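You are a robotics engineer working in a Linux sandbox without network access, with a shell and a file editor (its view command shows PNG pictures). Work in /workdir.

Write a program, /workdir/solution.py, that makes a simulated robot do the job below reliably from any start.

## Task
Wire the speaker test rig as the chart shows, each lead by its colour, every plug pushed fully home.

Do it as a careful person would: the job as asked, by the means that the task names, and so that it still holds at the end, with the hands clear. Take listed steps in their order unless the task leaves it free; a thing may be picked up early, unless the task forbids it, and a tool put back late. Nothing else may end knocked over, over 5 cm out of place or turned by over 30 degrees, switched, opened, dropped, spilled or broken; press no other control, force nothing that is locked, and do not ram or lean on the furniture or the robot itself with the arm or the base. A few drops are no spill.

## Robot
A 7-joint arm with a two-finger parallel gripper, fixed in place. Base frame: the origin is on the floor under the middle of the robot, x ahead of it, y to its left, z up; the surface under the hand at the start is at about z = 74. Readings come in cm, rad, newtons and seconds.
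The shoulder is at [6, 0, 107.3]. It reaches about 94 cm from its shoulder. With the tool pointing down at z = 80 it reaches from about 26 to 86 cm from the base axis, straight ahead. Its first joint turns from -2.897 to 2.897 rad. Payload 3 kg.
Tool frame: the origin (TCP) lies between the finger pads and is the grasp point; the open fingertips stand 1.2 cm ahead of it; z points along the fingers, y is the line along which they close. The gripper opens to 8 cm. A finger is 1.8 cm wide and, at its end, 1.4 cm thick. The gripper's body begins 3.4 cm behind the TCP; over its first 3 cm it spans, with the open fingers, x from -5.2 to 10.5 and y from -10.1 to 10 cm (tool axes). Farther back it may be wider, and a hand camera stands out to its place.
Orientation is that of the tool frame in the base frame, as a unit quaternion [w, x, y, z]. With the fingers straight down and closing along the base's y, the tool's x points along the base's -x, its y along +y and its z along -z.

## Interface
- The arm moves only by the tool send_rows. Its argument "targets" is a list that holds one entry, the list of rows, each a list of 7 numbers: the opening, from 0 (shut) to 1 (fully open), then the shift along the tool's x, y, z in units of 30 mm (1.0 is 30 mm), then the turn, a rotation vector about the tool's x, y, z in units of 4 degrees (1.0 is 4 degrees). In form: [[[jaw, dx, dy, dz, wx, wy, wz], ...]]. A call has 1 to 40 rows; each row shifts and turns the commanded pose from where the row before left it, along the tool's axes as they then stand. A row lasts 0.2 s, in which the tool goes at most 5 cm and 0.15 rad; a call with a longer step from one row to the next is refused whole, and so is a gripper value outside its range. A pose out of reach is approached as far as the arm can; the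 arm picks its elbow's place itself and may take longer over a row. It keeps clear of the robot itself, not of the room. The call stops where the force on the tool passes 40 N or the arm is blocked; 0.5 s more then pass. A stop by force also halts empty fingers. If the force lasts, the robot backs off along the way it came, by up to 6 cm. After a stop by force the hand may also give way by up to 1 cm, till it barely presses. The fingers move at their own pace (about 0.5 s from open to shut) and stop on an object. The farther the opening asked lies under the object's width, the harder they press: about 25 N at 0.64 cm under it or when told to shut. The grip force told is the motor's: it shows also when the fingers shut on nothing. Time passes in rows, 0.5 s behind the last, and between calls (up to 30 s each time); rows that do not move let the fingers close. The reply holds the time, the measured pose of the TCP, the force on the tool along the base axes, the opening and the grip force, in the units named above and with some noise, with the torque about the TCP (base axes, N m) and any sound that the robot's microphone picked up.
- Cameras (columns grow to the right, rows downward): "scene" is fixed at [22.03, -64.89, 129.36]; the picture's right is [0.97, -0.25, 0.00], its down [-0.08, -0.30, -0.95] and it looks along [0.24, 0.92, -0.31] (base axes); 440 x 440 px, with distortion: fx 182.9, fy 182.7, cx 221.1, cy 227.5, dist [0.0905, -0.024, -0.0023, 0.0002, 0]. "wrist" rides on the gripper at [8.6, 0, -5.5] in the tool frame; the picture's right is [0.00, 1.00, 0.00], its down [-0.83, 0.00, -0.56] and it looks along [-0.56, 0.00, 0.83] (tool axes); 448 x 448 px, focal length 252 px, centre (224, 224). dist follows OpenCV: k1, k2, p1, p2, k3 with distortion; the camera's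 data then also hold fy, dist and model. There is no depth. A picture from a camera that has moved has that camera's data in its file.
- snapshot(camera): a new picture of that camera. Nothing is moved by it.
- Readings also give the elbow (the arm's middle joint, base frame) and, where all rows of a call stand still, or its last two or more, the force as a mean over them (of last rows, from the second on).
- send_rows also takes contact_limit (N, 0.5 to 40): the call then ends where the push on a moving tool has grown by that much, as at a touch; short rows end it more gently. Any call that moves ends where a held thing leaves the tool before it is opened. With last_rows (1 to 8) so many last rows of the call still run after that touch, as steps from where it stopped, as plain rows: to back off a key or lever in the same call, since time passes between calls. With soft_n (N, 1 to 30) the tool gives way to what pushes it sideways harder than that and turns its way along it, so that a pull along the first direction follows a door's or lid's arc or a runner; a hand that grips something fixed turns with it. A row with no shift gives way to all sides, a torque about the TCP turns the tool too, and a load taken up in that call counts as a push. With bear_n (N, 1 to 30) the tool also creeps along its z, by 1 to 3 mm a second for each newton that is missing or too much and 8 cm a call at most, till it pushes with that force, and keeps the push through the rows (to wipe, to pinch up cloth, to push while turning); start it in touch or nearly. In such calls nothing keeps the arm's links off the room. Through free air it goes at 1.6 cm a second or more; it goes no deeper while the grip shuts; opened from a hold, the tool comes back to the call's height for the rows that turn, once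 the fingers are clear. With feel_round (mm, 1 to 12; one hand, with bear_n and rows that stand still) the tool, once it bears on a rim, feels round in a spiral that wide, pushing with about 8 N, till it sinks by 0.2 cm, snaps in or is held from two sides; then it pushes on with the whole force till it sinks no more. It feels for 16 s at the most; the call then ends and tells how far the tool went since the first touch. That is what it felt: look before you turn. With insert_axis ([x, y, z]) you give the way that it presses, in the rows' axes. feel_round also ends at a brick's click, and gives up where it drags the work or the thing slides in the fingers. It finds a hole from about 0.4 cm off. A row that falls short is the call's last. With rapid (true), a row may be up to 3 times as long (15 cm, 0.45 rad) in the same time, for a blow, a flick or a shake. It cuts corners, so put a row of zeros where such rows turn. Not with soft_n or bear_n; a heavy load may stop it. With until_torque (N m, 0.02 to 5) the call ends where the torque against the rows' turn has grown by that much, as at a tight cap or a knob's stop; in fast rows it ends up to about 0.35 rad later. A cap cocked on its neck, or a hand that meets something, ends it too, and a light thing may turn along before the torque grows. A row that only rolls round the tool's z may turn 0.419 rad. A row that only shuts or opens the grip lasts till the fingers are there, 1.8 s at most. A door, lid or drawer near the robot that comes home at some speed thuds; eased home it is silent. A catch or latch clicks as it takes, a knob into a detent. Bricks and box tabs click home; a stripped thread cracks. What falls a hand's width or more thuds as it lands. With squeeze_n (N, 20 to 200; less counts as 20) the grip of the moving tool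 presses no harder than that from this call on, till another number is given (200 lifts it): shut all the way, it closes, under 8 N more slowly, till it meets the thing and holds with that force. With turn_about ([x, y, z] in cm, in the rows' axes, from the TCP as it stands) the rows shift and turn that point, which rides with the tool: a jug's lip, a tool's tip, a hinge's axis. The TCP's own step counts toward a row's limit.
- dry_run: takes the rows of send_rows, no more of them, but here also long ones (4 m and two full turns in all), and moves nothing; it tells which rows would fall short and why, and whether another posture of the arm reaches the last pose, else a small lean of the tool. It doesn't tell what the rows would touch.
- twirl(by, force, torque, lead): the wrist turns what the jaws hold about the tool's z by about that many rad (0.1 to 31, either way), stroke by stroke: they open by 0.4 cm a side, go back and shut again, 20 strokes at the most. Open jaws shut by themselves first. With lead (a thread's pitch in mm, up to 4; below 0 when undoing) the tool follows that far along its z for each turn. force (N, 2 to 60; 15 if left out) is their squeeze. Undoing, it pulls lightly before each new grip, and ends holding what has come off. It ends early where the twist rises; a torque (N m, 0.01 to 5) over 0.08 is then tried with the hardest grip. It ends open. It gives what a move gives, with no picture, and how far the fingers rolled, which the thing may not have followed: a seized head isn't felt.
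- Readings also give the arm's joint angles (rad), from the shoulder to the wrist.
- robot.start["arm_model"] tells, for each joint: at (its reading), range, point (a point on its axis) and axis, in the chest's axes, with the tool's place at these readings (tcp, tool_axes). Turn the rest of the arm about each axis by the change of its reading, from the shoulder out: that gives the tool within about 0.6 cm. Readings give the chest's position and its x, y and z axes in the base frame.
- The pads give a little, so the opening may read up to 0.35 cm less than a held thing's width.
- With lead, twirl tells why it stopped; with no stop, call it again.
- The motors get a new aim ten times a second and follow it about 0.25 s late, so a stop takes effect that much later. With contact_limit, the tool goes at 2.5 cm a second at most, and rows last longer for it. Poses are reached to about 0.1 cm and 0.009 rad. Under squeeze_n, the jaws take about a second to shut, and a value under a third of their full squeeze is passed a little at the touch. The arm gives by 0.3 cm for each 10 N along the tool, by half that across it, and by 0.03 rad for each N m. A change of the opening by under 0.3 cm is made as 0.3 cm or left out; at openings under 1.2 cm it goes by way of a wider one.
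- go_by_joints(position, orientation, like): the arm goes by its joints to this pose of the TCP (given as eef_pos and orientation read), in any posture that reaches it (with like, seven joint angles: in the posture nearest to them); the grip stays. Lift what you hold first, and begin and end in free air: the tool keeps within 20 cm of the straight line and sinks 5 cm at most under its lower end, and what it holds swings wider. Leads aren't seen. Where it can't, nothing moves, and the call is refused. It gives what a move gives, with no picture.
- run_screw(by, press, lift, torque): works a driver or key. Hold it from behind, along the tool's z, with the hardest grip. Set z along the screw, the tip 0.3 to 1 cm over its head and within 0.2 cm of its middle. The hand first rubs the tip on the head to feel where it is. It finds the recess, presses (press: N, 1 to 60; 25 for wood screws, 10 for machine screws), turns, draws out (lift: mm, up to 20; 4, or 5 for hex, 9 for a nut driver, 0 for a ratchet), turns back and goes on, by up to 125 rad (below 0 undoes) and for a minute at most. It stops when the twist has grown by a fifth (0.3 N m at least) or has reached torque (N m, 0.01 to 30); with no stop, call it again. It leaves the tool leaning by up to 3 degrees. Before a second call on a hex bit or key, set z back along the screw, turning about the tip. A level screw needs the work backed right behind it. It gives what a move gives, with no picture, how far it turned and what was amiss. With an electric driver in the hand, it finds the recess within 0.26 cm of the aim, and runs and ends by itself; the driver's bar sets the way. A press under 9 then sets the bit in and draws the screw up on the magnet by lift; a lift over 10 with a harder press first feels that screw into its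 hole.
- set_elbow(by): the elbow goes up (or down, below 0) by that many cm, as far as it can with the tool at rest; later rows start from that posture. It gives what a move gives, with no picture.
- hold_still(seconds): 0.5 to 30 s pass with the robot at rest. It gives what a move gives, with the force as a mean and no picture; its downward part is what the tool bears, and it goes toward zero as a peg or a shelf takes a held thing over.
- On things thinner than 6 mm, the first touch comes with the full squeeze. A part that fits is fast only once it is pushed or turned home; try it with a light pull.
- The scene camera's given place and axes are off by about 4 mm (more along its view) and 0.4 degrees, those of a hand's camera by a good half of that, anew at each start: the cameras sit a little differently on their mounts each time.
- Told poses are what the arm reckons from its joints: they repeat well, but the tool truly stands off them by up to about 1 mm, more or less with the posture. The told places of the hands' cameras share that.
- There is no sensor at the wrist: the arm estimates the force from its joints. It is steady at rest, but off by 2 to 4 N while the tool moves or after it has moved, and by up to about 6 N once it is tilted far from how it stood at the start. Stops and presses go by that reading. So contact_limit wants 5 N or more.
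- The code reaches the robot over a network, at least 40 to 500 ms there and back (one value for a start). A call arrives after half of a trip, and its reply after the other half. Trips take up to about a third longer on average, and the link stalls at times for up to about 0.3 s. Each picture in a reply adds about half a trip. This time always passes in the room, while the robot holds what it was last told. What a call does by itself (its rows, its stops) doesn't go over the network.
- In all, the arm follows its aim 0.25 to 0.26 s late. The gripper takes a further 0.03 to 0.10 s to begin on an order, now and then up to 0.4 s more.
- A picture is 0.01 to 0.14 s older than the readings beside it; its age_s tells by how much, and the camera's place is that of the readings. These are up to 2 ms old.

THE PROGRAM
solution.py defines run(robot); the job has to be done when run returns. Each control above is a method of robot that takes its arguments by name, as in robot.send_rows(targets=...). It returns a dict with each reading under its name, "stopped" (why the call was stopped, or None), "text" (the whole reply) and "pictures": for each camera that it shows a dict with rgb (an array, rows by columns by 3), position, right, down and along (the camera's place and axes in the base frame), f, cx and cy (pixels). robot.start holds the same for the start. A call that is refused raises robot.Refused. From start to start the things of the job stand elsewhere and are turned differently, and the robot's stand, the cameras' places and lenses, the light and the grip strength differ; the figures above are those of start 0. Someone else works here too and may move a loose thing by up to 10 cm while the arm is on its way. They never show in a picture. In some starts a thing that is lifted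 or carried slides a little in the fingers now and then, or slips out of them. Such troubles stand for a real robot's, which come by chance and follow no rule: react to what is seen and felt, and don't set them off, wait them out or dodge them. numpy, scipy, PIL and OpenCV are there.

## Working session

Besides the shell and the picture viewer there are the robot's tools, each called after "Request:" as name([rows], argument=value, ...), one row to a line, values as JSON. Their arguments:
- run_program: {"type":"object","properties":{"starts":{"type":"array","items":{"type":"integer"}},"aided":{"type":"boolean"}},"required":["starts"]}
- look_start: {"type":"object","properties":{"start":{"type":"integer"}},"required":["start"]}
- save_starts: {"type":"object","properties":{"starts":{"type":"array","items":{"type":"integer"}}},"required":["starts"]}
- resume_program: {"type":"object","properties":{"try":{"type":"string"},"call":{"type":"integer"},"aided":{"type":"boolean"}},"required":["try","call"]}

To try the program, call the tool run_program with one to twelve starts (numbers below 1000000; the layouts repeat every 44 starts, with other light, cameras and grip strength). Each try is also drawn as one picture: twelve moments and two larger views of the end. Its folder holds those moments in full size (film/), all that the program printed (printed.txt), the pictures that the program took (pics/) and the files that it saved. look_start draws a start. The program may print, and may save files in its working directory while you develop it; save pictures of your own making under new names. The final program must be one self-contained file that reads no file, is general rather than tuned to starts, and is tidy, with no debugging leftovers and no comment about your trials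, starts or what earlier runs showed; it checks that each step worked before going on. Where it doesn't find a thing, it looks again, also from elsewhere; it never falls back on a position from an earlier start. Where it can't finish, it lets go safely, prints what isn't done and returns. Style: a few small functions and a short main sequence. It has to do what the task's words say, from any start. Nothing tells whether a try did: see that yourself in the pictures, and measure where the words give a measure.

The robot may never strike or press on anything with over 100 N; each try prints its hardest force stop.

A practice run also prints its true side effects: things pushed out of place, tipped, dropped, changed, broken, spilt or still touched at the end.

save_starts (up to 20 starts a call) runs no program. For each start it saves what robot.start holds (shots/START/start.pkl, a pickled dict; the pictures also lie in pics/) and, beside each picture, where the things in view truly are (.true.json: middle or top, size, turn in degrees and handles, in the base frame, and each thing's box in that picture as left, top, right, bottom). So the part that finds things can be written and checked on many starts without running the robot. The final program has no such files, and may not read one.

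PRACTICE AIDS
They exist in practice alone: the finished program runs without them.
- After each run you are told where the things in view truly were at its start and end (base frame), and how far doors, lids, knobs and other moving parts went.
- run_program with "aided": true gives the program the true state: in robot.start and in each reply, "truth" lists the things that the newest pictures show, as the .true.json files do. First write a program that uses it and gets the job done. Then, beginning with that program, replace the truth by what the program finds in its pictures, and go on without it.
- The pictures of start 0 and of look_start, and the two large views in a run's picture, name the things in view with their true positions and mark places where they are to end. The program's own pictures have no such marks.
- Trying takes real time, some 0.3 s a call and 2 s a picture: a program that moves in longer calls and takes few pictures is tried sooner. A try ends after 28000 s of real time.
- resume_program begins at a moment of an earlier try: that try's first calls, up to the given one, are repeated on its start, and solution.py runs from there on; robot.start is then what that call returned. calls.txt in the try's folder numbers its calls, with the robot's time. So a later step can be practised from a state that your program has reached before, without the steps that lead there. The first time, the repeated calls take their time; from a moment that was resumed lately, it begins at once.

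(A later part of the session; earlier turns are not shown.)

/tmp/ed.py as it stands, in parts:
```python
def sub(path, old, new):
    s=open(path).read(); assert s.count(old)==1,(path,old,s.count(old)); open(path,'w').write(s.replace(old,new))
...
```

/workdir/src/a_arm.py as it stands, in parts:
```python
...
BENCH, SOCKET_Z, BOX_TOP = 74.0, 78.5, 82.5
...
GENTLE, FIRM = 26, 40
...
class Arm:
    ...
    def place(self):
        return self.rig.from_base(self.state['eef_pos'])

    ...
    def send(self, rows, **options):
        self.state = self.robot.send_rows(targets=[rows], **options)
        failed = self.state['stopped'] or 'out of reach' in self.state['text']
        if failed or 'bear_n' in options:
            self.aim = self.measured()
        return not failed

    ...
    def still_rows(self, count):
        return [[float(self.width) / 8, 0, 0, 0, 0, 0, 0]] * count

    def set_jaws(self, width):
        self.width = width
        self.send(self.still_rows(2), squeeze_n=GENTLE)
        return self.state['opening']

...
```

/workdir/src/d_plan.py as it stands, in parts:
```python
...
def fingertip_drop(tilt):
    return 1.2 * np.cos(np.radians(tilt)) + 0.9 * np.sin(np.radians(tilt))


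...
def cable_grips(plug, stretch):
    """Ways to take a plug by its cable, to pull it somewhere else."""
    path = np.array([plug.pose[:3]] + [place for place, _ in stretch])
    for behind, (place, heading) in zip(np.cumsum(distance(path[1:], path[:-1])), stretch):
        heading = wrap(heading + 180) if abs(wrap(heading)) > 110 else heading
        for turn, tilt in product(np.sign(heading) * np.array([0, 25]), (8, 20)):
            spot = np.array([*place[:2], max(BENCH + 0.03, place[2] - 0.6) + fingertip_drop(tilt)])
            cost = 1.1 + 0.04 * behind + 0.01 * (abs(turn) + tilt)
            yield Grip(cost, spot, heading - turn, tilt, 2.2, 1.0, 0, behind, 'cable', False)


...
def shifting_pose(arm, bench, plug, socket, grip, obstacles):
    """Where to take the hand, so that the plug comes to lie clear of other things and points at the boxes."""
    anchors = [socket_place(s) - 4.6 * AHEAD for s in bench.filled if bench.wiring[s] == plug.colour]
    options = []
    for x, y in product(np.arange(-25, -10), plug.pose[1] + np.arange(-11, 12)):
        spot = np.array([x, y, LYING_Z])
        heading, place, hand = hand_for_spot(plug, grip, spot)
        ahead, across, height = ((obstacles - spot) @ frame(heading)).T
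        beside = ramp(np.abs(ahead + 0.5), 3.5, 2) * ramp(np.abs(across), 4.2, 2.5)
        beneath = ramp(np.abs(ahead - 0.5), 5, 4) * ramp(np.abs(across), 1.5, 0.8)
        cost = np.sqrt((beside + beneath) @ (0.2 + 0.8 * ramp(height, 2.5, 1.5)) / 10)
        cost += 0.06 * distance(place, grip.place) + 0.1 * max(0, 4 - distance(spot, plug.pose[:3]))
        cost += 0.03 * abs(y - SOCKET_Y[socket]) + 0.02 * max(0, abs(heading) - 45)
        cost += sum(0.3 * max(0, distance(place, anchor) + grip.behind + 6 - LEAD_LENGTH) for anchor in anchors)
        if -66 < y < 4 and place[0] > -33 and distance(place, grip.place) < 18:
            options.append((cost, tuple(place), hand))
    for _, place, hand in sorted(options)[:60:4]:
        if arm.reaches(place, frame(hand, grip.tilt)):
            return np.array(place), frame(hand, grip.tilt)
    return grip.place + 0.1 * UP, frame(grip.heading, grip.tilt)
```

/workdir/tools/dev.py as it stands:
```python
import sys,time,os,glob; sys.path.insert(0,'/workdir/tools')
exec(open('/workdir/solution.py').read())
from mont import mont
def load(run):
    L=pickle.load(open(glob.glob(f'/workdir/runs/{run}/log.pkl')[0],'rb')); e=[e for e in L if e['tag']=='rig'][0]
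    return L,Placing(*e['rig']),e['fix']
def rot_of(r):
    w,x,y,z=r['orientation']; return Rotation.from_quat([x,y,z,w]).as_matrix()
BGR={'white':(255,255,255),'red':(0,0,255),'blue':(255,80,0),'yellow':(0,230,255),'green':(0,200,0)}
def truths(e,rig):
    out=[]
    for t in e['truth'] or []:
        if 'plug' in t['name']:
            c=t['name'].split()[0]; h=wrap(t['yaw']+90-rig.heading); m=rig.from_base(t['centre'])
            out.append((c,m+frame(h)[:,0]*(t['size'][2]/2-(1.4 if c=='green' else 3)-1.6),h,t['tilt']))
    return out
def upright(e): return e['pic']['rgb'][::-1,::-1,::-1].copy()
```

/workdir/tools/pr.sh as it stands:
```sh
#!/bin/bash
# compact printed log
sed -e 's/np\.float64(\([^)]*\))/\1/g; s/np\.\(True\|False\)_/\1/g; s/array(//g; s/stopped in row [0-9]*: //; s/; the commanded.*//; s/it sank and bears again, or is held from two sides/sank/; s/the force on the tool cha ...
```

```bash
cd /workdir && cat src/e_act.py src/z_dev.py
```

```text
# ---------------------------------------------------------------- handling

def socket_axes(arm, socket, tilt):
    """The hand's axes for a socket, rolled about the plug as far as reach demands, or None."""
    for roll in (0, 8, 15, 20):
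        bearing = arm.rig.from_base([0, 0, 0])[1] - SOCKET_Y[socket]
        axes = frame(0, 0, -np.sign(bearing) * roll) @ frame(0, tilt)
        if arm.reaches(socket_place(socket) + [-0.3, 0, 1], axes):
            return axes
    return None


@lru_cache(None)
def least_tilt(arm, socket):
    return next((tilt for tilt in (15, 20, 24) if socket_axes(arm, socket, tilt - 1) is not None), 28)


def let_go(arm):
    """Open just enough and draw the hand off along the fingers."""
    arm.move(arm.place)
    arm.set_jaws(arm.state['opening'] + 1.3)
    arm.creep(arm.place + 3 * arm.axes[:, 2])


def withdraw(arm):
    """Rise towards the boxes, so that a cable that hangs on the fingers slips off."""
    for width in (8, 1.5, 8, 4):
        start = arm.place
        if arm.creep([max(start[0], -8), start[1], 98], limit=9) or not arm.state['stopped']:
            return
        print('   hooked', arm.place.round(1))  #D
        arm.move([max(arm.place[0], -6), arm.place[1], max(arm.place[2] - 6, BOX_TOP + 2)], frame(0, -10), step=1)
        arm.set_jaws(width)
    raise Stuck('a lead hangs on the hand')


def take(arm, plug, grip):
    """Come down with shut fingers, open them low and grip, if the plug still lies there."""
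    axes = frame(grip.heading, grip.tilt)
    hover = grip.place + grip.hover * axes[:, 2]
    entry = hover + grip.side * axes[:, 1]
    arm.width = 0
    if not (arm.move(entry + 11 * axes[:, 2], axes) and arm.move(entry + 5 * axes[:, 2], step=1.5, settle=1)):
        return False
    pose, share = fit_body([arm.look()], plug.colour, plug.pose, (0.3, 1, 0.05, 10, 2, 4))
    print('   above', (pose - plug.pose).round(2), round(share, 2))  #D
    if grip.fit and (share < 0.3 or distance(pose[:2], plug.pose[:2]) > 0.7):
        return False
    if not arm.creep(entry, limit=8):
        return False
    arm.width = grip.width
    if arm.move(hover, step=0.5, settle=1, contact_limit=10):
        arm.creep(grip.place, limit=8)
    short = distance(arm.place, grip.place)
    print('   short %.2f' % short)  #D
    return short < 0.8 and arm.set_jaws(0) > 0.08


def draw_out(arm, grip, spot):
    """Bring a gripped plug out from under other leads and turn it straight, just over the bench."""
    place = arm.place + 1.6 * UP
    halfway = (place + grip.side * arm.axes[:, 1] + [*spot, place[2]]) / 2
    print('   lift at', (spot - place[:2]).round(1))  #D
    return (arm.creep(place) and arm.creep(halfway, frame(grip.heading / 2, grip.tilt))
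            and arm.creep([*spot, place[2]], frame(0, grip.tilt)))


def unhook(arm, grip):
    """Free a plug whose neck hangs in a bend of another lead: on into the loop, then up."""
    x, y, z = arm.place + frame(grip.heading) @ [6, 0, 1]
    x = min(x, -11)
    return (arm.creep(arm.place + UP) and arm.creep([x, y, z]) and arm.creep([x, y, BOX_TOP + 2])
            and arm.creep([x, y, BOX_TOP + 2], frame(0, grip.tilt)))


def put_down(arm, place, axes):
    """Bring what the hand holds to a place on the bench; False if it is held back on the way."""
    print('   put down at', place.round(1))  #D
    height = place[2] + 1.3
    if arm.place[2] > place[2] + 2:
        arm.creep(arm.place - AHEAD)
        height = BOX_TOP
    arm.creep([*arm.place[:2], height])
    arrived = arm.creep([*place[:2], height], axes)
    arm.creep([*arm.place[:2], place[2]], limit=7)
    return arrived


def push_home(arm, home, calm):
    """Push on until the plug bears hard, as it should with the hand at the x of home; False if it never does."""
    aim = arm.place + 0.5 * AHEAD
    for _ in range(14):
        stopped = not arm.move(aim, step=0.2, settle=2, squeeze_n=FIRM if arm.place[0] > home - 1.3 else GENTLE)
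        push = calm - arm.force[0]
        if stopped or push > 25 or arm.place[0] > min(home + 0.7, -1.3):
            break
        aim = aim + AHEAD * np.clip(0.035 * (27 - push), 0.1, 0.6)
    print('   push %.1f, past home %.2f' % (push, arm.place[0] - home))  #D
    return stopped or push > 15


def plug_in(arm, colour, socket, held):
    """Carry the held plug to its socket and push it home; False if it is still loose in the hand."""
    hole, pin = socket_place(socket), PIN[socket]

    def place_for(offset):
        return hole + offset - axes @ body_point(held, HALF_BODY + pin)

    axes = socket_axes(arm, socket, -held[4])
    if axes is None or not (arm.creep([*arm.place[:2], BOX_TOP]) and arm.creep(place_for([-5.5, 0, 3.3]), axes)
                            and arm.creep(place_for([-2, 0, 2]))):
        return False
    for lean in (0, -3.5, 3.5):
        if not arm.creep(place_for([-2, 0, -1]), axes):
            return False
        look, calm = arm.look(), arm.force[0]
        held = measure_held(look.seen_from(arm.place, arm.axes), colour, held, lean)
        if held is None or not (3 < -held[4] < 33 and -0.1 < held[0] < 1.9):
            return False
        seen = find_hole(look, socket, 0.6)
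        hole, axes = hole if seen is None else seen, socket_axes(arm, socket, -held[4])
        print('   hole', None if seen is None else (seen - socket_place(socket)).round(2))  #D
        if axes is None:
            return False
        if not (arm.creep(place_for([-1.2, 0, 0]), axes) and arm.creep(place_for([-0.4, 0, 0]))):
            continue
        check_truth(arm, colour, socket, held)  #D
        along = HAND_TO_TOOL @ axes.T @ AHEAD
        arm.send(arm.still_rows(3), bear_n=14, feel_round=5, insert_axis=[float(v) for v in along])
        print('   feel', (arm.place - place_for(0)).round(2), arm.state['stopped'])  #D
        mouth = place_for(0)
        if arm.place[0] > mouth[0] + 0.55 and distance(arm.place[1:], mouth[1:]) < 0.55:
            if push_home(arm, mouth[0] + pin, calm) and arm.place[0] > mouth[0] + pin / 2:
                return True
        arm.move([mouth[0] - 1, *arm.place[1:]], step=0.3)
    return False


def seated_plug(looks, colour, socket):
    """The pose of the plug in a socket, which may droop if only its tip is in, or None."""
    guesses = [(gap, 0, roll) for gap in (0, 0.6, 1.2, 2) for roll in (0, 30, -30)] + [(2.3, 7, 0), (2.3, 14, 0)]
    fits = [fit_body(looks, colour, [*(socket_place(socket) - (HALF_BODY + gap) * frame(0, pitch)[:, 0]), 0, pitch, roll],
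                     (1, 0.2, 0.01, 0.5, 0.5, 15), (5, 3, 2)) for gap, pitch, roll in guesses]
    pose, share = max(fits, key=lambda fit: fit[1] - 0.01 * fit[0][4])
    print('   gap', socket, colour, '%.2f' % gap_of(pose), 'share %.2f' % share, 'dy %.2f pitch %.0f roll %.0f' % (pose[1] - SOCKET_Y[socket], pose[4], pose[5]), len(looks))  #D
    return pose if share > 0.35 else None


def gap_of(pose):
    """How far a plug's body stands off the box's face."""
    return -HALF_BODY - pose[0]


def push_again(arm, colour, socket, pose, afresh=False):
    """Take a plug that sits in its socket and push it home; if it jams, or if told to, plug it in afresh."""
    tilt = least_tilt(arm, socket)
    axes = socket_axes(arm, socket, tilt)
    if axes is None:
        return
    place = body_point(pose, -0.6) + 0.8 * axes[:, 2]
    arm.width = 3.0
    arm.move(place + 4 * axes[:, 2], axes, step=2)
    if arm.creep(place, limit=8) and arm.set_jaws(0) > 1:
        home = place[0] + gap_of(pose)
        push_home(arm, home, arm.force[0])
        if afresh or arm.place[0] < home - 0.8:
            arm.move([home - PIN[socket] - 1, *arm.place[1:]], step=0.3)
            if not plug_in(arm, colour, socket, np.array([0.6, 0, -0.8, 0, pose[4] - tilt, 0])):
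                put_down(arm, np.array([-13, SOCKET_Y[socket], LYING_Z + 1]), frame(0, tilt))
    let_go(arm)


def make_sure(arm, bench, socket):
    """Look at a plug that was just let go, and push again while it isn't home."""
    for again in (True, True, False):
        pose = seated_plug([arm.look()], bench.wiring[socket], socket)
        if pose is None:
            return
        if gap_of(pose) < HOME_GAP or not again:
            bench.filled.add(socket)
            return
        push_again(arm, bench.wiring[socket], socket, pose)


def work_on(arm, bench, plug, socket, looks):
    """One try at a plug: plug it in if it can be gripped well, or else shift it to a better place."""
    obstacles, stretch = obstacles_around(plug, bench, looks)
    grip = choose_grip(arm, bench, plug, socket, obstacles, stretch)
    note(arm, 'plan', plug=plug, socket=socket, grip=grip, obstacles=obstacles, stretch=stretch)  #D
    print('==', len(arm.robot.log), plug.colour, socket, plug.pose.round(1), grip and 'cost %.2f at %s head %.0f tilt %d w %.1f side %.1f %s' % (grip.cost, (frame(plug.pose[3]).T @ (grip.place - plug.pose[:3])).round(1), grip.heading, grip.tilt, grip.width, grip.side, 'fit' if grip.fit else grip.part.upper()), 'score %.1f' % plug.score, *[a[0] + '>' + b[0] for a, b in bench.stacked])  #D
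    hooked = bench.held_back.pop(socket, None) == 'cable'
    if grip is None:
        return
    gripped = take(arm, plug, grip)
    print('   opening %.2f force %.0f' % (arm.state['opening'], arm.state['grasp_force']))  #D
    middle = arm.axes.T @ (plug.pose[:3] - arm.place) * [1, 0, 1]
    ready = gripped and grip.fit and 1.1 < arm.state['opening'] < 1.6
    if gripped and hooked:
        ready &= unhook(arm, grip)
    elif ready:
        ready = draw_out(arm, grip, lifting_spot(grip, obstacles))
    plugged = ready and plug_in(arm, plug.colour, socket, np.array([*middle, 0, -grip.tilt, 0]))
    if not plugged:
        free = not arm.state['stopped']
        if gripped and arm.state['opening'] > 0.08:
            free &= put_down(arm, *shifting_pose(arm, bench, plug, socket, grip, obstacles))
        if not free:
            bench.held_back[socket] = grip.part
    let_go(arm)
    if plugged:
        bench.forget(plug)
        make_sure(arm, bench, socket)
    else: print('   NOT PLUGGED')  #D
    withdraw(arm)


def plug_in_loose_ends(arm, bench):
    searched_with = None
    while True:
        if bench.lacks_plugs() and (searched_with != len(bench.filled) or not bench.loose):
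            searched_with = len(bench.filled)
            search_bench(arm, bench)
        if not pair_up(bench):
            return
        wanted, socket = next_job(bench)
        x, y = wanted.pose[:2]
        sides = sorted((np.clip(y, -57, 0) + side for side in (-7, 7)), key=lambda side: abs(side - arm.place[1]))
        looks = [look_down(arm, x, side) for side in sides]
        bench.update(looks)
        plug, socket = next_job(bench) if pair_up(bench) else (None, socket)
        bench.tries[socket] += 1
        if plug and distance(plug.pose[:2], (x, y)) < 9 and (plug.score > SURE_SCORE or searched_with == len(bench.filled)):
            work_on(arm, bench, plug, socket, looks)


def inspect_sockets(arm, bench):
    """Look at all sockets; gives the poses of the plugs that are in them but not home."""
    looks, poses = [], {}
    arm.rise(BOX_TOP + 6)
    arm.set_jaws(8)
    for y in sorted(np.arange(4, -64, -9.5), reverse=bool(arm.place[1] > -30)):
        if arm.travel([-8, y, 87], frame(0, 20)):
            looks.append(arm.look())
    for socket, colour in enumerate(bench.wiring):
        looks.sort(key=lambda look: abs(look.place[1] - SOCKET_Y[socket]))
        poses[socket] = seated_plug(looks[:2], colour, socket)
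    bench.filled = {socket for socket, pose in poses.items() if pose is not None}
    return {socket: poses[socket] for socket in bench.filled if gap_of(poses[socket]) > HOME_GAP}


def wire_up(arm, bench):
    for rounds_left in (4, 3, 2, 1, 0):
        plug_in_loose_ends(arm, bench)
        proud = inspect_sockets(arm, bench)
        if len(bench.filled) == 10 and not proud:
            return
        for socket, pose in proud.items() if rounds_left else ():
            arm.travel(socket_place(socket) + [-7, 0, 10], frame(0, 20))
            push_again(arm, bench.wiring[socket], socket, pose, afresh=rounds_left in (3, 2))
            withdraw(arm)
    raise Stuck(f'empty sockets: {sorted(set(range(10)) - bench.filled)}; not surely home: {sorted(proud)}')


def run(robot):
    robot = Recorder(robot)  #D
    arm = Arm(robot)
    try:
        locate_rig(arm)
        note(arm, 'rig', rig=[*arm.rig.origin[:2], arm.rig.heading], fix=arm.mount)  #D
        wire_up(arm, Bench(read_chart(arm)))
        print('All ten plugs are home.')
    except Stuck as trouble:
        print('Not done:', trouble)
    finally:  #D
        robot.save()  #D
    arm.rise(BOX_TOP + 12)


import pickle, sys
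np.set_printoptions(suppress=True, linewidth=200)
class Recorder:
    def __init__(s, robot):
        s.robot, s.start, s.Refused, s.log, s.last, s.calls = robot, robot.start, robot.Refused, [], robot.start, 0
    def send_rows(s, **k):
        s.calls += 1; s.last = s.robot.send_rows(**k)
        if s.last['stopped'] and 'bear_n' not in k: print('   [%d] stop in %s: %s' % (s.calls, sys._getframe(1).f_code.co_name and [sys._getframe(i).f_code.co_name for i in range(3, 7)], s.last['stopped'][:90]))
        if 'out of reach' in s.last['text']: print('   [%d] short in %s: %s' % (s.calls, [sys._getframe(i).f_code.co_name for i in range(3, 6)], s.last['text'].split('out of reach')[1][30:130]))
        return s.last
    def go_by_joints(s, **k):
        s.calls += 1
        if s.calls > 1000: raise Stuck('dev budget')
        s.last = s.robot.go_by_joints(**k)
        if s.last['stopped']: print('   [%d] STOP in travel: %s' % (s.calls, s.last['stopped'][:90]))
        return s.last
    def dry_run(s, **k):
        s.calls += 1; return s.robot.dry_run(**k)
    def snapshot(s, **k):
        s.calls += 1; r = s.robot.snapshot(**k)
        names = [sys._getframe(i).f_code.co_name for i in range(2, 5)]
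        tag = [n for n in names if n not in ('look', 'look_from', '<listcomp>')][0]
        s.log.append(dict(tag=tag, pic=r['pictures']['wrist'], truth=r.get('truth'), call=s.calls, r={k: v for k, v in s.last.items() if k != 'pictures'}))
        return r
    def save(s):
        print('calls', s.calls, 'pictures', sum('pic' in e for e in s.log), 'time', s.last['time_s'])
        pickle.dump(s.log, open('log.pkl', 'wb')); open('log.txt', 'w').write(''.join(LINES))
def note(arm, tag, **k):
    arm.robot.log.append(dict(tag=tag, call=arm.robot.calls, **{n: (tuple(v) if isinstance(v, tuple) else v) for n, v in k.items()}))
def check_truth(arm, colour, socket, held):
    T = [t for t in arm.robot.last.get('truth') or [] if t['name'] == colour + ' plug']
    if T:
        t = min(T, key=lambda t: distance(arm.rig.from_base(t['centre']), arm.place))
        print('   truth centre', (arm.rig.from_base(t['centre']) - socket_place(socket) + AHEAD * (t['size'][2] / 2 + 0.4)).round(2), t['tilt'], round(wrap(t['yaw'] + 90 - arm.rig.heading)))
LINES, real_print = [], print
def print(*a):
    LINES.append(' '.join(map(str, a)) + '\n')
    if str(a[0]).startswith(('All ten', 'Not done', 'calls')): real_print(*a)
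```

```bash
cd /workdir && ls runs | tail -15; cat tools/show.py; cat tools/sum.py; bash tools/pr.sh 032_start95 | grep -v "^   \(held\|hole\|feel\|push\|gap\|lift\)" | cut -c1-200
```

```text
031_start74
031_start86
031_start89
032_start113
032_start130
032_start133
032_start139
032_start143
032_start157
032_start177
032_start47
032_start72
032_start80
032_start95
032_start99
"""show.py run idx... : for a plan entry idx (as printed) show the look before, the top-down plan and the following pictures"""
import os
if os.path.exists("/workdir/v/a.png"): os.remove("/workdir/v/a.png")
exec(open('/workdir/tools/dev.py').read())
L,rig,fix=load(sys.argv[1]); ims=[];lab=[]
for a in sys.argv[2:]:
    if a[0]=='p': k=int(a[1:]); ims.append(upright(L[k])); lab.append(f"{k} {L[k]['tag']} c{L[k]['call']}"); continue
    k=int(a)-1; e=L[k]; assert e['tag']=='plan',e['tag']
    plug=Plug(*e['plug']); top=np.full((448,448,3),40,np.uint8); S=16
    px=lambda p:(int(224-(p[1]-plug.pose[1])*S),int(180-(p[0]-plug.pose[0])*S))
    cv2.line(top,(0,px([0,0])[1]),(448,px([0,0])[1]),(200,200,200),1)
    for s in range(10): cv2.putText(top,str(s),px([0.3,SOCKET_Y[s]+0.3]),0,0.5,(200,200,200))
    for p in e['obstacles']: cv2.circle(top,px(p),2,cv2.applyColorMap(np.uint8([[np.clip((p[2]-73.5)/5.5*255,0,255)]]),cv2.COLORMAP_JET)[0,0].tolist(),-1)
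    F=frame(plug.pose[3]); poly=lambda P,c: cv2.polylines(top,[np.array([px(p) for p in P])],True,c,1)
    poly(np.array([(-1.6,-.7,0),(1.6,-.7,0),(1.6,0,0),(4.6,0,0),(1.6,0,0),(1.6,.7,0),(-1.6,.7,0)])@F.T+plug.pose[:3],BGR[plug.colour])
    for p,h in e['stretch']: cv2.circle(top,px(p),3,(255,0,255),1)
    if e['grip']:
        g=Grip(*e["grip"]); G=frame(g.heading); cv2.circle(top,px(g.place+g.side*G[:,1]),4,(255,255,255),1)
        for s in(-1,1): poly(np.array([(x,s*y,0) for x,y in((-.9,g.width/2),(.9,g.width/2),(.9,g.width/2+1.4),(-.9,g.width/2+1.4))])@G.T+g.place,(255,255,255))
    ims+=[upright(L[k-1]),top]; lab+=[f'{k-1} before',f"plan {a} {plug.colour} {e['socket']} c{e['call']}"]
    for j in (k+1,k+2): ims.append(upright(L[j]) if 'pic' in L[j] else top*0); lab.append(f"{j} {L[j]['tag']}")
cv2.imwrite('/workdir/v/a.png',mont(ims,4,0.85,lab))
"""summary of runs: only the unusual lines"""
import sys,glob,re
for d in sorted(glob.glob(f'/workdir/runs/{sys.argv[1]}*')):
    try: T=open(d+'/log.txt').read()
    except Exception: print(d,'no log'); continue
    T=re.sub(r'np\.float64\(([^)]*)\)',r'\1',T); T=re.sub(r'stopped in row \d+: ','',T); T=T.replace('the force on the tool changed by as much as was asked','contact'); T=re.sub(r'; the commanded.*','',T); T=re.sub(' +',' ',T)
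    T=T.replace('it sank and bears again, or is held from two sides','sank')
    head,*blocks=re.split(r'(?m)^== ',T)
    print('#',d.split('/')[-1],head.count('lookout'),head.strip()[-8:],'| order',''.join(b.split()[2] for b in blocks))
    for b in blocks:
        L=b.strip().split('\n'); fin=[l for l in L if re.match(r' gap .* 2$',l)]; L=[l for l in L if l not in fin]
        cost=re.search(r'cost ([\d.]+)',L[0])
        odd=not cost or float(cost.group(1))>0.9 or any(w in b for w in('NOT PL','stop in','STOP','short in','hooked','refused')) or sum(l.startswith(' gap') for l in L)!=1 or sum(l.startswith(' feel') for l in L)!=1
        if odd: print('  ',' |'.join(re.sub(r"guess \[.*\]|share|dy .*|force 2\d|, 'plug_in_loose_ends'|, last adv.*|'move', |'creep', |, 'work_on'|, 'plug_in_loose_ends'|None",'',l) for l in L if not l.startswith((' truth','All ten','calls',' hole',' above',' depth')))[:330])
        if fin: print('   final',' '.join(l.split()[3]+('' if float(l.split()[5])>0.55 else '(%s)'%l.split()[5]) for l in fin), [l for l in L if l.startswith(('All','Not','calls'))])
 lookout 46 0
cal [41.071 49.522 45.04 -0.004 -0.077 -0.052 0.002 -0.001 0.001] 29 0.1
== 15 red 3 [ -4.5 -11.3 74.7 34.1 0.8 -6.8] cost 0.17 at [-0.5 -0. 1. ] head 24 tilt 20 w 3.3 side 0.0 fit score 4.4 y>w
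 above [ 0.08 0.02 -0.02 -0.46 -0.81 1.86] 0.84
 short 0.07
 opening 1.34 force 24
 lift at [-5.7 0.1]
 held [ 0.45 -0.09 -1.25 -0.16 -18.39 0.13] 0.83 guess [ 0.19 0. -1.14 0. -20. 0. ] front -18.9
 hole [ 0. -0.02 0.01]
 feel [ 1.91 0.01 -0.01] sank
 push 28.7, past home 0.17
 gap 3 red 0.13 share 0.79 dy 0.03 pitch 0 roll 4 1
== 21 red 1 [-8.7 -5.4 74.8 19.2 0.1 3.1] cost 0.00 at [-0.5 0. 0.9] head 19 tilt 15 w 3.0 side 0.0 fit score 4.2 y>w
 above [ 0.04 -0.05 -0.03 -0.39 -0.58 -0.04] 0.74
 short 0.04
 opening 1.34 force 26
 lift at [-1.5 0. ]
 held [ 0.5 -0.11 -1.25 0.16 -14.07 -0.07] 0.82 guess [ 0.27 -0. -1.04 0. -15. 0. ] front -14.6
 hole [ 0. -0.04 0.03]
 feel [ 1.94 -0.01 -0.02] sank
 push 25.7, past home 0.18
 gap 1 red 0.30 share 0.76 dy 0.01 pitch 0 roll 3 1
 push 27.2, past home -0.29
 gap 1 red 0.20 share 0.80 dy -0.00 pitch 0 roll 3 1
== 31 yellow 7 [-11.6 -35.2 74.8 -3.2 1.6 -0.4] cost 0.73 at [-0.2 -0. 0.9] head -3 tilt 15 w 2.3 side 0.0 fit score 4.2 y>w
 above [-0.02 -0.01 -0.03 0.18 -1.18 -0.17] 0.75
 [123] stop in ['move', 'creep', 'take', 'work_on']: contact
 short 1.13
 opening 2.30 force 0
 NOT PLUGGED
== 35 yellow 7 [-11.6 -35.2 74.7 -3.3 1.4 -0.4] cost 1.92 at [-16.7 0.8 0.6] head -21 tilt 8 w 2.2 side 0.0 CABLE score 4.2 y>w
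 above [-0. -0.01 -0. -0.39 0.01 0.02] 0.09
 short 0.11
 opening 0.32 force 30
 put down at [-32.4 -30.5 75.4]
 NOT PLUGGED
== 39 yellow 5 [-15.6 -27.9 74.7 -12. -0.4 2.4] cost 2.57 at [-0.5 -0.2 1.4] head -27 tilt 26 w 2.8 side 0.0 fit score 4.3 y>w
 above [ 0.04 -0.08 -0.02 -1.84 -0.24 -5.91] 0.77
 [162] stop in ['move', 'creep', 'take', 'work_on']: contact
 short 0.82
 opening 2.82 force 0
 NOT PLUGGED
== 43 yellow 5 [-15.7 -27.9 74.8 -13. 0.1 -4.7] cost 2.32 at [-16.8 -0.7 0.7] head 7 tilt 20 w 2.2 side 1.0 CABLE score 4.2 y>w
 [174] short in ['move', 'take', 'work_on']: can: row 5 (row 5: joint 4 at its end (1 is at the shoulder); short by 2.7 cm and 0.07 rad)
joints 
 opening 0.06 force 0
 [177] short in ['move', 'creep', 'let_go']: can: row 3 (row 3: joint 4 at its end (1 is at the shoulder); short by 0.6 cm and 0.0 rad)
joints a
 NOT PLUGGED
== 46 yellow 5 [-15.7 -27.9 74.8 -12.8 0.4 -3.8] cost 2.07 at [-0.5 -0.2 1.4] head -28 tilt 26 w 2.8 side 0.0 fit score 4.2 y>w
 above [-0.02 -0.04 -0.02 -2.63 -0.35 -6.21] 0.61
 [191] stop in ['move', 'creep', 'take', 'work_on']: contact
 short 0.73
 opening 0.00 force 15
 NOT PLUGGED
== 50 yellow 5 [-15.7 -27.9 74.7 -13.5 0. -3.7] cost 2.69 at [-16.8 -0.9 0.7] head 5 tilt 20 w 2.2 side 2.2 CABLE score 4.2 y>w
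 [204] short in ['move', 'take', 'work_on']: can: row 5 (row 5: joint 4 at its end (1 is at the shoulder); short by 3.3 cm and 0.07 rad)
joints 
 opening 0.00 force 23
 [207] short in ['move', 'creep', 'let_go']: can: row 3 (row 3: the arm would meet the robot's body; short by 0.4 cm and 0.0 rad)
joints allow a
 NOT PLUGGED
== 53 green 8 [-11.6 -57.5 74.7 12.9 0.9 7.1] cost 0.00 at [-0.5 0. 0.9] head 13 tilt 15 w 3.0 side 0.0 fit score 4.1 y>w
 above [-0. -0.01 -0.01 -1.41 -0.41 -4.55] 0.8
 short 0.09
 opening 1.34 force 25
 lift at [ 0. -0.1]
 held [ 0.51 -0.08 -1.26 0.05 -13.74 -0.01] 0.8 guess [ 0.22 -0. -1.1 0. -15. 0. ] front -14.2
 hole [ 0. -0.02 0.03]
 feel [ 1.14 -0.02 -0.05] sank
 push 25.9, past home 0.23
 gap 8 green 0.06 share 0.63 dy -0.07 pitch -0 roll -4 1
== 59 green 9 [ -9.8 -64. 74.7 -20.4 1.2 3.7] cost 0.00 at [-0.5 -0. 0.9] head -20 tilt 15 w 3.0 side 0.0 fit score 4.2 y>w
 above [ 0.05 0.01 -0.03 0.22 -0.78 0.89] 0.7
 short 0.13
 opening 1.34 force 25
 lift at [-0.4 -0.1]
 held [ 0.45 -0.1 -1.19 -0.01 -14.02 0.04] 0.84 guess [ 0.26 -0. -1.09 0. -15. 0. ] front -14.5
 hole [ 0. -0.01 0.02]
 feel [ 1.14 -0.03 -0.01] sank
 push 26.9, past home 0.18
 gap 9 green 0.04 share 0.69 dy -0.04 pitch -0 roll -3 1
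== 65 yellow 7 [-16.1 -34.3 74.8 -17. 0.1 -2.7] cost 0.25 at [-0.5 -0.2 0.9] head -17 tilt 15 w 2.3 side -1.0 fit score 4.2 y>w
 above [-0.05 -0.04 -0.02 0.76 -0.37 1.21] 0.79
 short 0.11
 opening 1.34 force 25
 lift at [-0.2 -0.9]
 held [ 0.41 -0.08 -1.24 0.11 -13.86 -0.05] 0.85 guess [ 0.26 0. -1.05 0. -15. 0. ] front -14.4
 hole [ 0. -0.01 0.01]
 feel [ 1.76 -0.04 0.04] sank
 push 27.9, past home 0.20
 gap 7 yellow 0.07 share 0.78 dy -0.10 pitch -0 roll -3 1
== 71 yellow 5 [-15. -28. 74.8 36. -1.2 -4.2] cost 1.11 at [-0.5 0.2 1.5] head 51 tilt 26 w 2.8 side -1.0 fit score 4.3 y>w
 above [ 0.05 0.01 -0.03 -0.4 -1.02 4.81] 0.77
 short 0.09
 opening 1.31 force 25
 lift at [ 0.8 -0.6]
 held [ 0.21 -0.08 -1.89 -0.08 -27.8 0.04] 0.83 guess [ -0.26 -0. -1.57 0. -26. 0. ] front -27.8
 hole [ 0. -0.01 0. ]
 feel [ 2.21 -0.01 0.01] sank
 push 25.7, past home 0.34
 gap 5 yellow 0.02 share 0.73 dy -0.05 pitch -0 roll 0 1
== 80 white 0 [-16.8 -22.5 74.7 10.5 1.3 3. ] cost 0.00 at [-0.5 -0. 0.9] head 10 tilt 15 w 3.0 side 0.0 fit score 4.3 y>w
 above [ 0.04 -0.04 -0.02 -0.21 -0.44 -1.75] 0.84
 short 0.12
 opening 1.34 force 24
 lift at [0. 0.1]
 held [ 0.33 -0.07 -1.14 0.03 -13.92 -0.07] 0.8 guess [ 0.28 0. -1.06 0. -15. 0. ] front -14.4
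 hole [ 0. -0.03 0.02]
 feel [ 1.63 -0.01 0.06] sank
 push 25.4, past home 0.10
 gap 0 white 0.03 share 0.81 dy -0.03 pitch -0 roll 1 1
== 86 white 2 [-14.5 -26.7 74.8 -73. -0.1 7. ] cost 0.00 at [-0.5 -0. 0.9] head -73 tilt 15 w 3.0 side 0.0 fit score 3.4 y>w
 above [ 0.06 0.04 -0.02 0.54 -0.82 -3.05] 0.8
 short 0.09
 opening 1.31 force 26
 lift at [-0. -0.]
 held [ 0.38 -0.09 -1.25 0.05 -14.35 -0.03] 0.8 guess [ 0.26 -0. -1.1 0. -15. 0. ] front -14.8
 hole [ 0. -0.01 -0. ]
 feel [1.86 0.02 0.03] sank
 push 26.7, past home 0.09
 gap 2 white 0.00 share 0.80 dy 0.00 pitch -0 roll -0 1
== 92 blue 4 [-13.8 -38.6 74.7 -1.4 1.2 -1.6] cost 0.08 at [-0.5 -0. 1. ] head -1 tilt 15 w 2.3 side 0.0 fit score 4.2 y>w
 above [ 0.07 -0.03 -0.03 0.21 -0.77 0.55] 0.79
 short 0.08
 opening 1.34 force 26
 lift at [0. 0.1]
 held [ 0.45 -0.06 -1.19 -0.1 -14. 0.04] 0.81 guess [ 0.27 0. -1.11 0. -15. 0. ] front -14.0
 hole [0. 0. 0.04]
 feel [ 1.86 0.02 -0.03] sank
 push 26.2, past home 0.18
 gap 4 blue 0.10 share 0.78 dy -0.09 pitch -0 roll -3 1
== 98 blue 6 [-13.1 -45.5 74.7 -45.9 -0.9 7.9] cost 0.00 at [-0.5 0. 0.9] head -46 tilt 15 w 3.0 side 0.0 fit score 4.3 y>w
 above [ 0.03 -0.02 -0.01 -0.61 0.09 -5.72] 0.84
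 short 0.10
 opening 1.34 force 25
 lift at [0.1 0. ]
 held [ 0.42 -0.08 -1.2 -0.16 -13.34 0.09] 0.8 guess [ 0.24 0. -1.08 0. -15. 0. ] front -13.8
 hole [ 0. -0.01 0.01]
 feel [ 1.94 0.02 -0.04] sank
 push 26.4, past home 0.22
 gap 6 blue 0.19 share 0.65 dy 0.01 pitch -0 roll 5 1
 gap 0 white 0.04 share 0.84 dy -0.01 pitch -0 roll -0 2
 gap 1 red 0.09 share 0.76 dy -0.03 pitch -0 roll -1 2
 gap 2 white 0.05 share 0.85 dy -0.03 pitch 0 roll -0 2
 gap 3 red 0.05 share 0.78 dy -0.01 pitch -0 roll 7 2
 gap 4 blue 0.06 share 0.79 dy 0.00 pitch 0 roll 0 2
 gap 5 yellow 0.06 share 0.78 dy -0.01 pitch 0 roll 4 2
 gap 6 blue 0.05 share 0.69 dy -0.03 pitch -0 roll 3 2
 gap 7 yellow 0.07 share 0.82 dy 0.03 pitch -0 roll -1 2
 gap 8 green 0.07 share 0.78 dy -0.02 pitch -0 roll 5 2
 gap 9 green 0.02 share 0.77 dy -0.07 pitch -0 roll -7 2
All ten plugs are home.
calls 522 pictures 92 time 837.6
```

```bash
cd /workdir && python3 tools/show.py 032_start95 31 35 39 43
```

```text
(no output)
```

View /workdir/v/a.png

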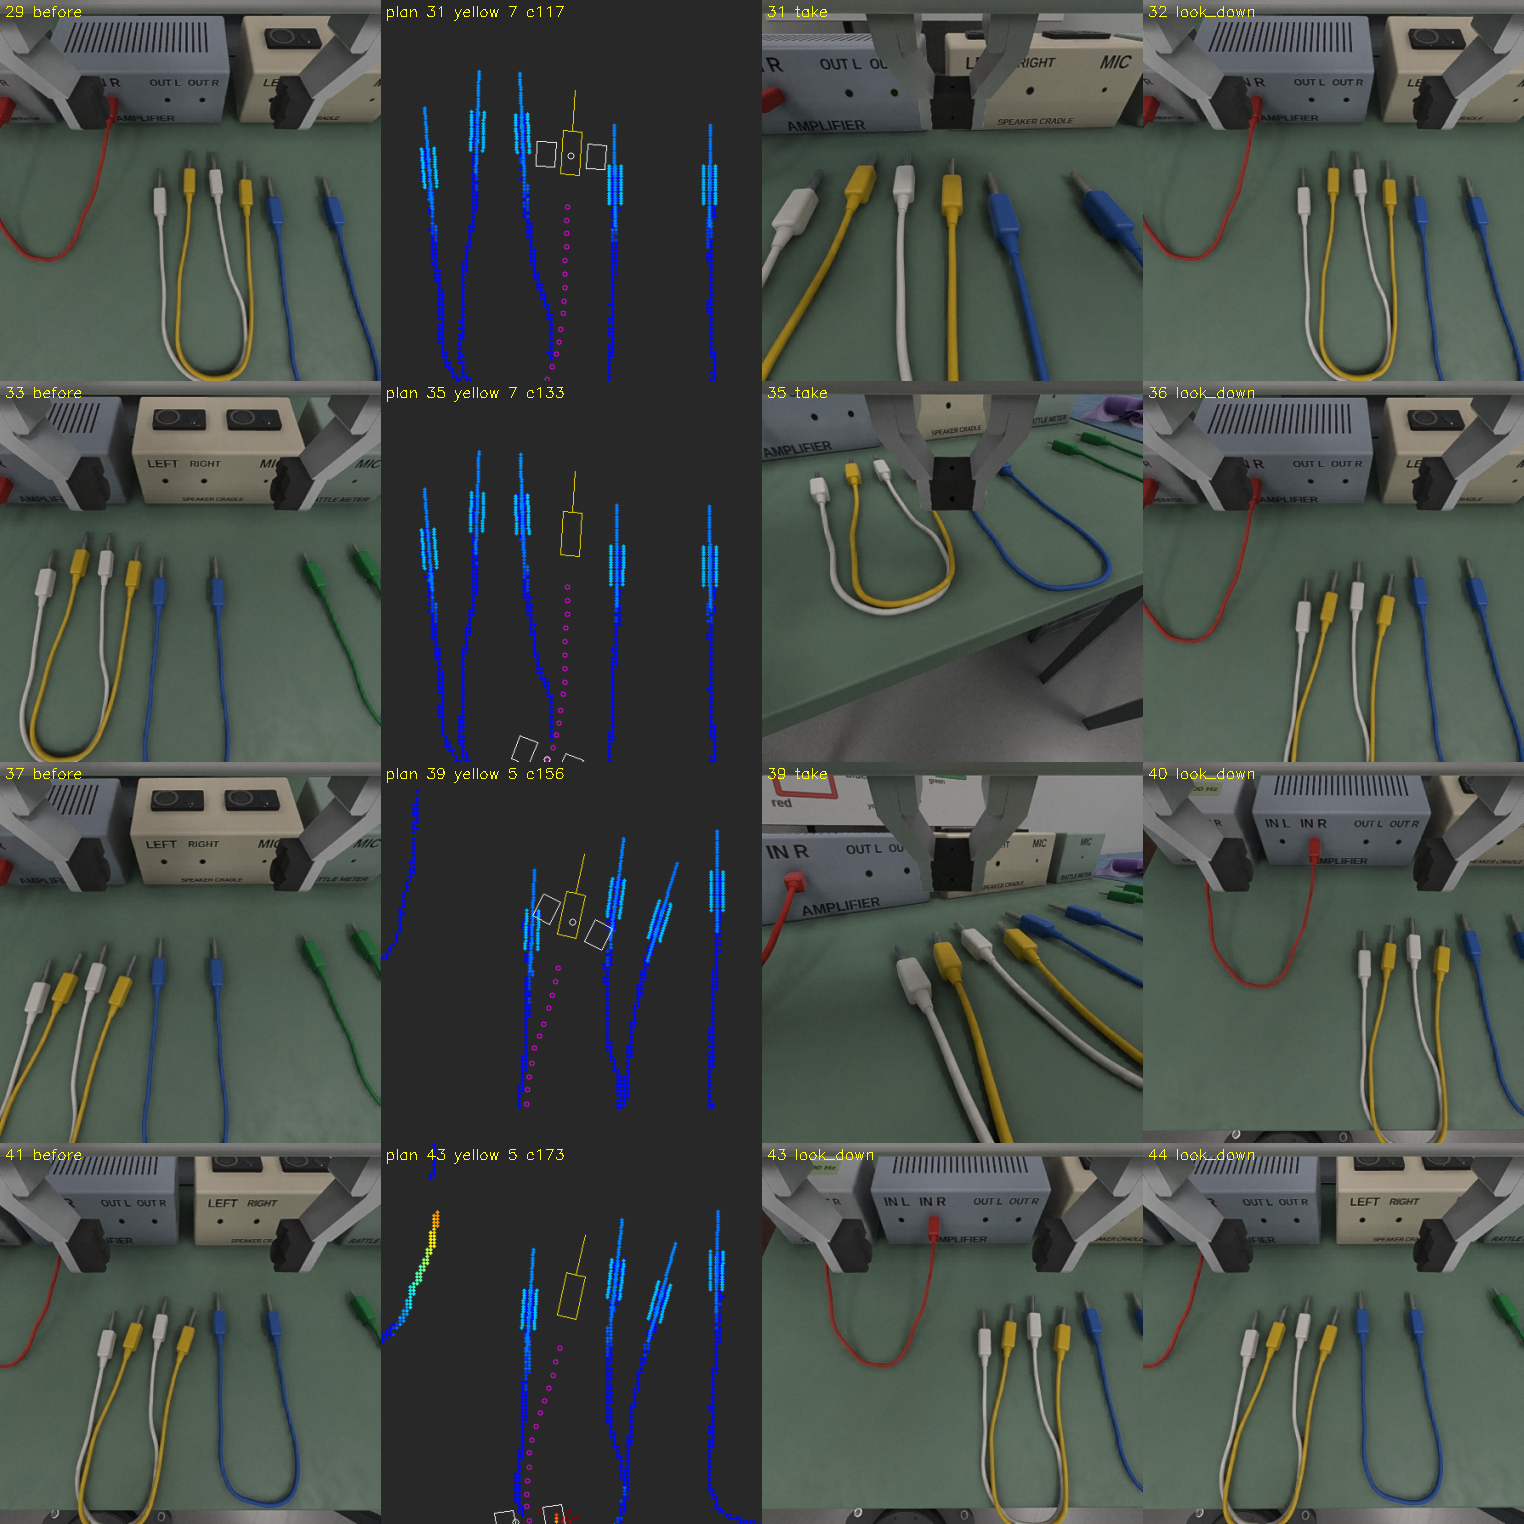

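```bash
cd /workdir && cp -r src src_v4 && cat tools/ed.py && python3 - <<'EOF'
exec(open('tools/ed.py').read())
sub(D,"""        for turn, tilt in product(np.sign(heading) * np.array([0, 25]), (8, 20)):
            spot = np.array([*place[:2], max(BENCH + 0.03, place[2] - 0.6) + fingertip_drop(tilt)])
            cost = 1.1 + 0.04 * behind + 0.01 * (abs(turn) + tilt)
""","""        for turn, tilt in product(np.sign(heading) * np.array([0, 25]), (8, 20)):
            spot = np.array([*place[:2], max(BENCH + 0.03, place[2] - 0.6) + fingertip_drop(tilt)])
            cost = 1.1 + 0.04 * behind + 0.01 * (abs(turn) + tilt) + 0.3 * max(0, -23 - place[0])
""")
sub(D,"place[0] > -33 and","place[0] > -31 and")
sub(A,"""        self.width = width
        self.send(self.still_rows(2), squeeze_n=GENTLE)""","""        self.width = min(width, 8)
        self.send(self.still_rows(2), squeeze_n=GENTLE)""")
EOF
awk 'length>120{print FILENAME": "FNR": "length}' src/[a-e]*.py; grep -n "#D$" src/[a-e]*.py | wc -l
```

```text
def sub(path, old, new):
    s=open(path).read(); assert s.count(old)==1,(path,old,s.count(old)); open(path,'w').write(s.replace(old,new))
def between(path, a, b, new):
    s=open(path).read(); i=s.index(a); j=s.index(b,i) if b else len(s); open(path,'w').write(s[:i]+new+s[j:])
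A,B,C,D,E_,Z=['/workdir/src/'+n for n in ('a_arm.py','b_view.py','c_plug.py','d_plan.py','e_act.py','z_dev.py')]
src/c_plug.py: 186: 121
src/d_plan.py: 25: 130
src/d_plan.py: 87: 121
src/d_plan.py: 119: 126
src/e_act.py: 142: 122
src/e_act.py: 145: 177
src/e_act.py: 190: 390
src/e_act.py: 232: 124
23
```

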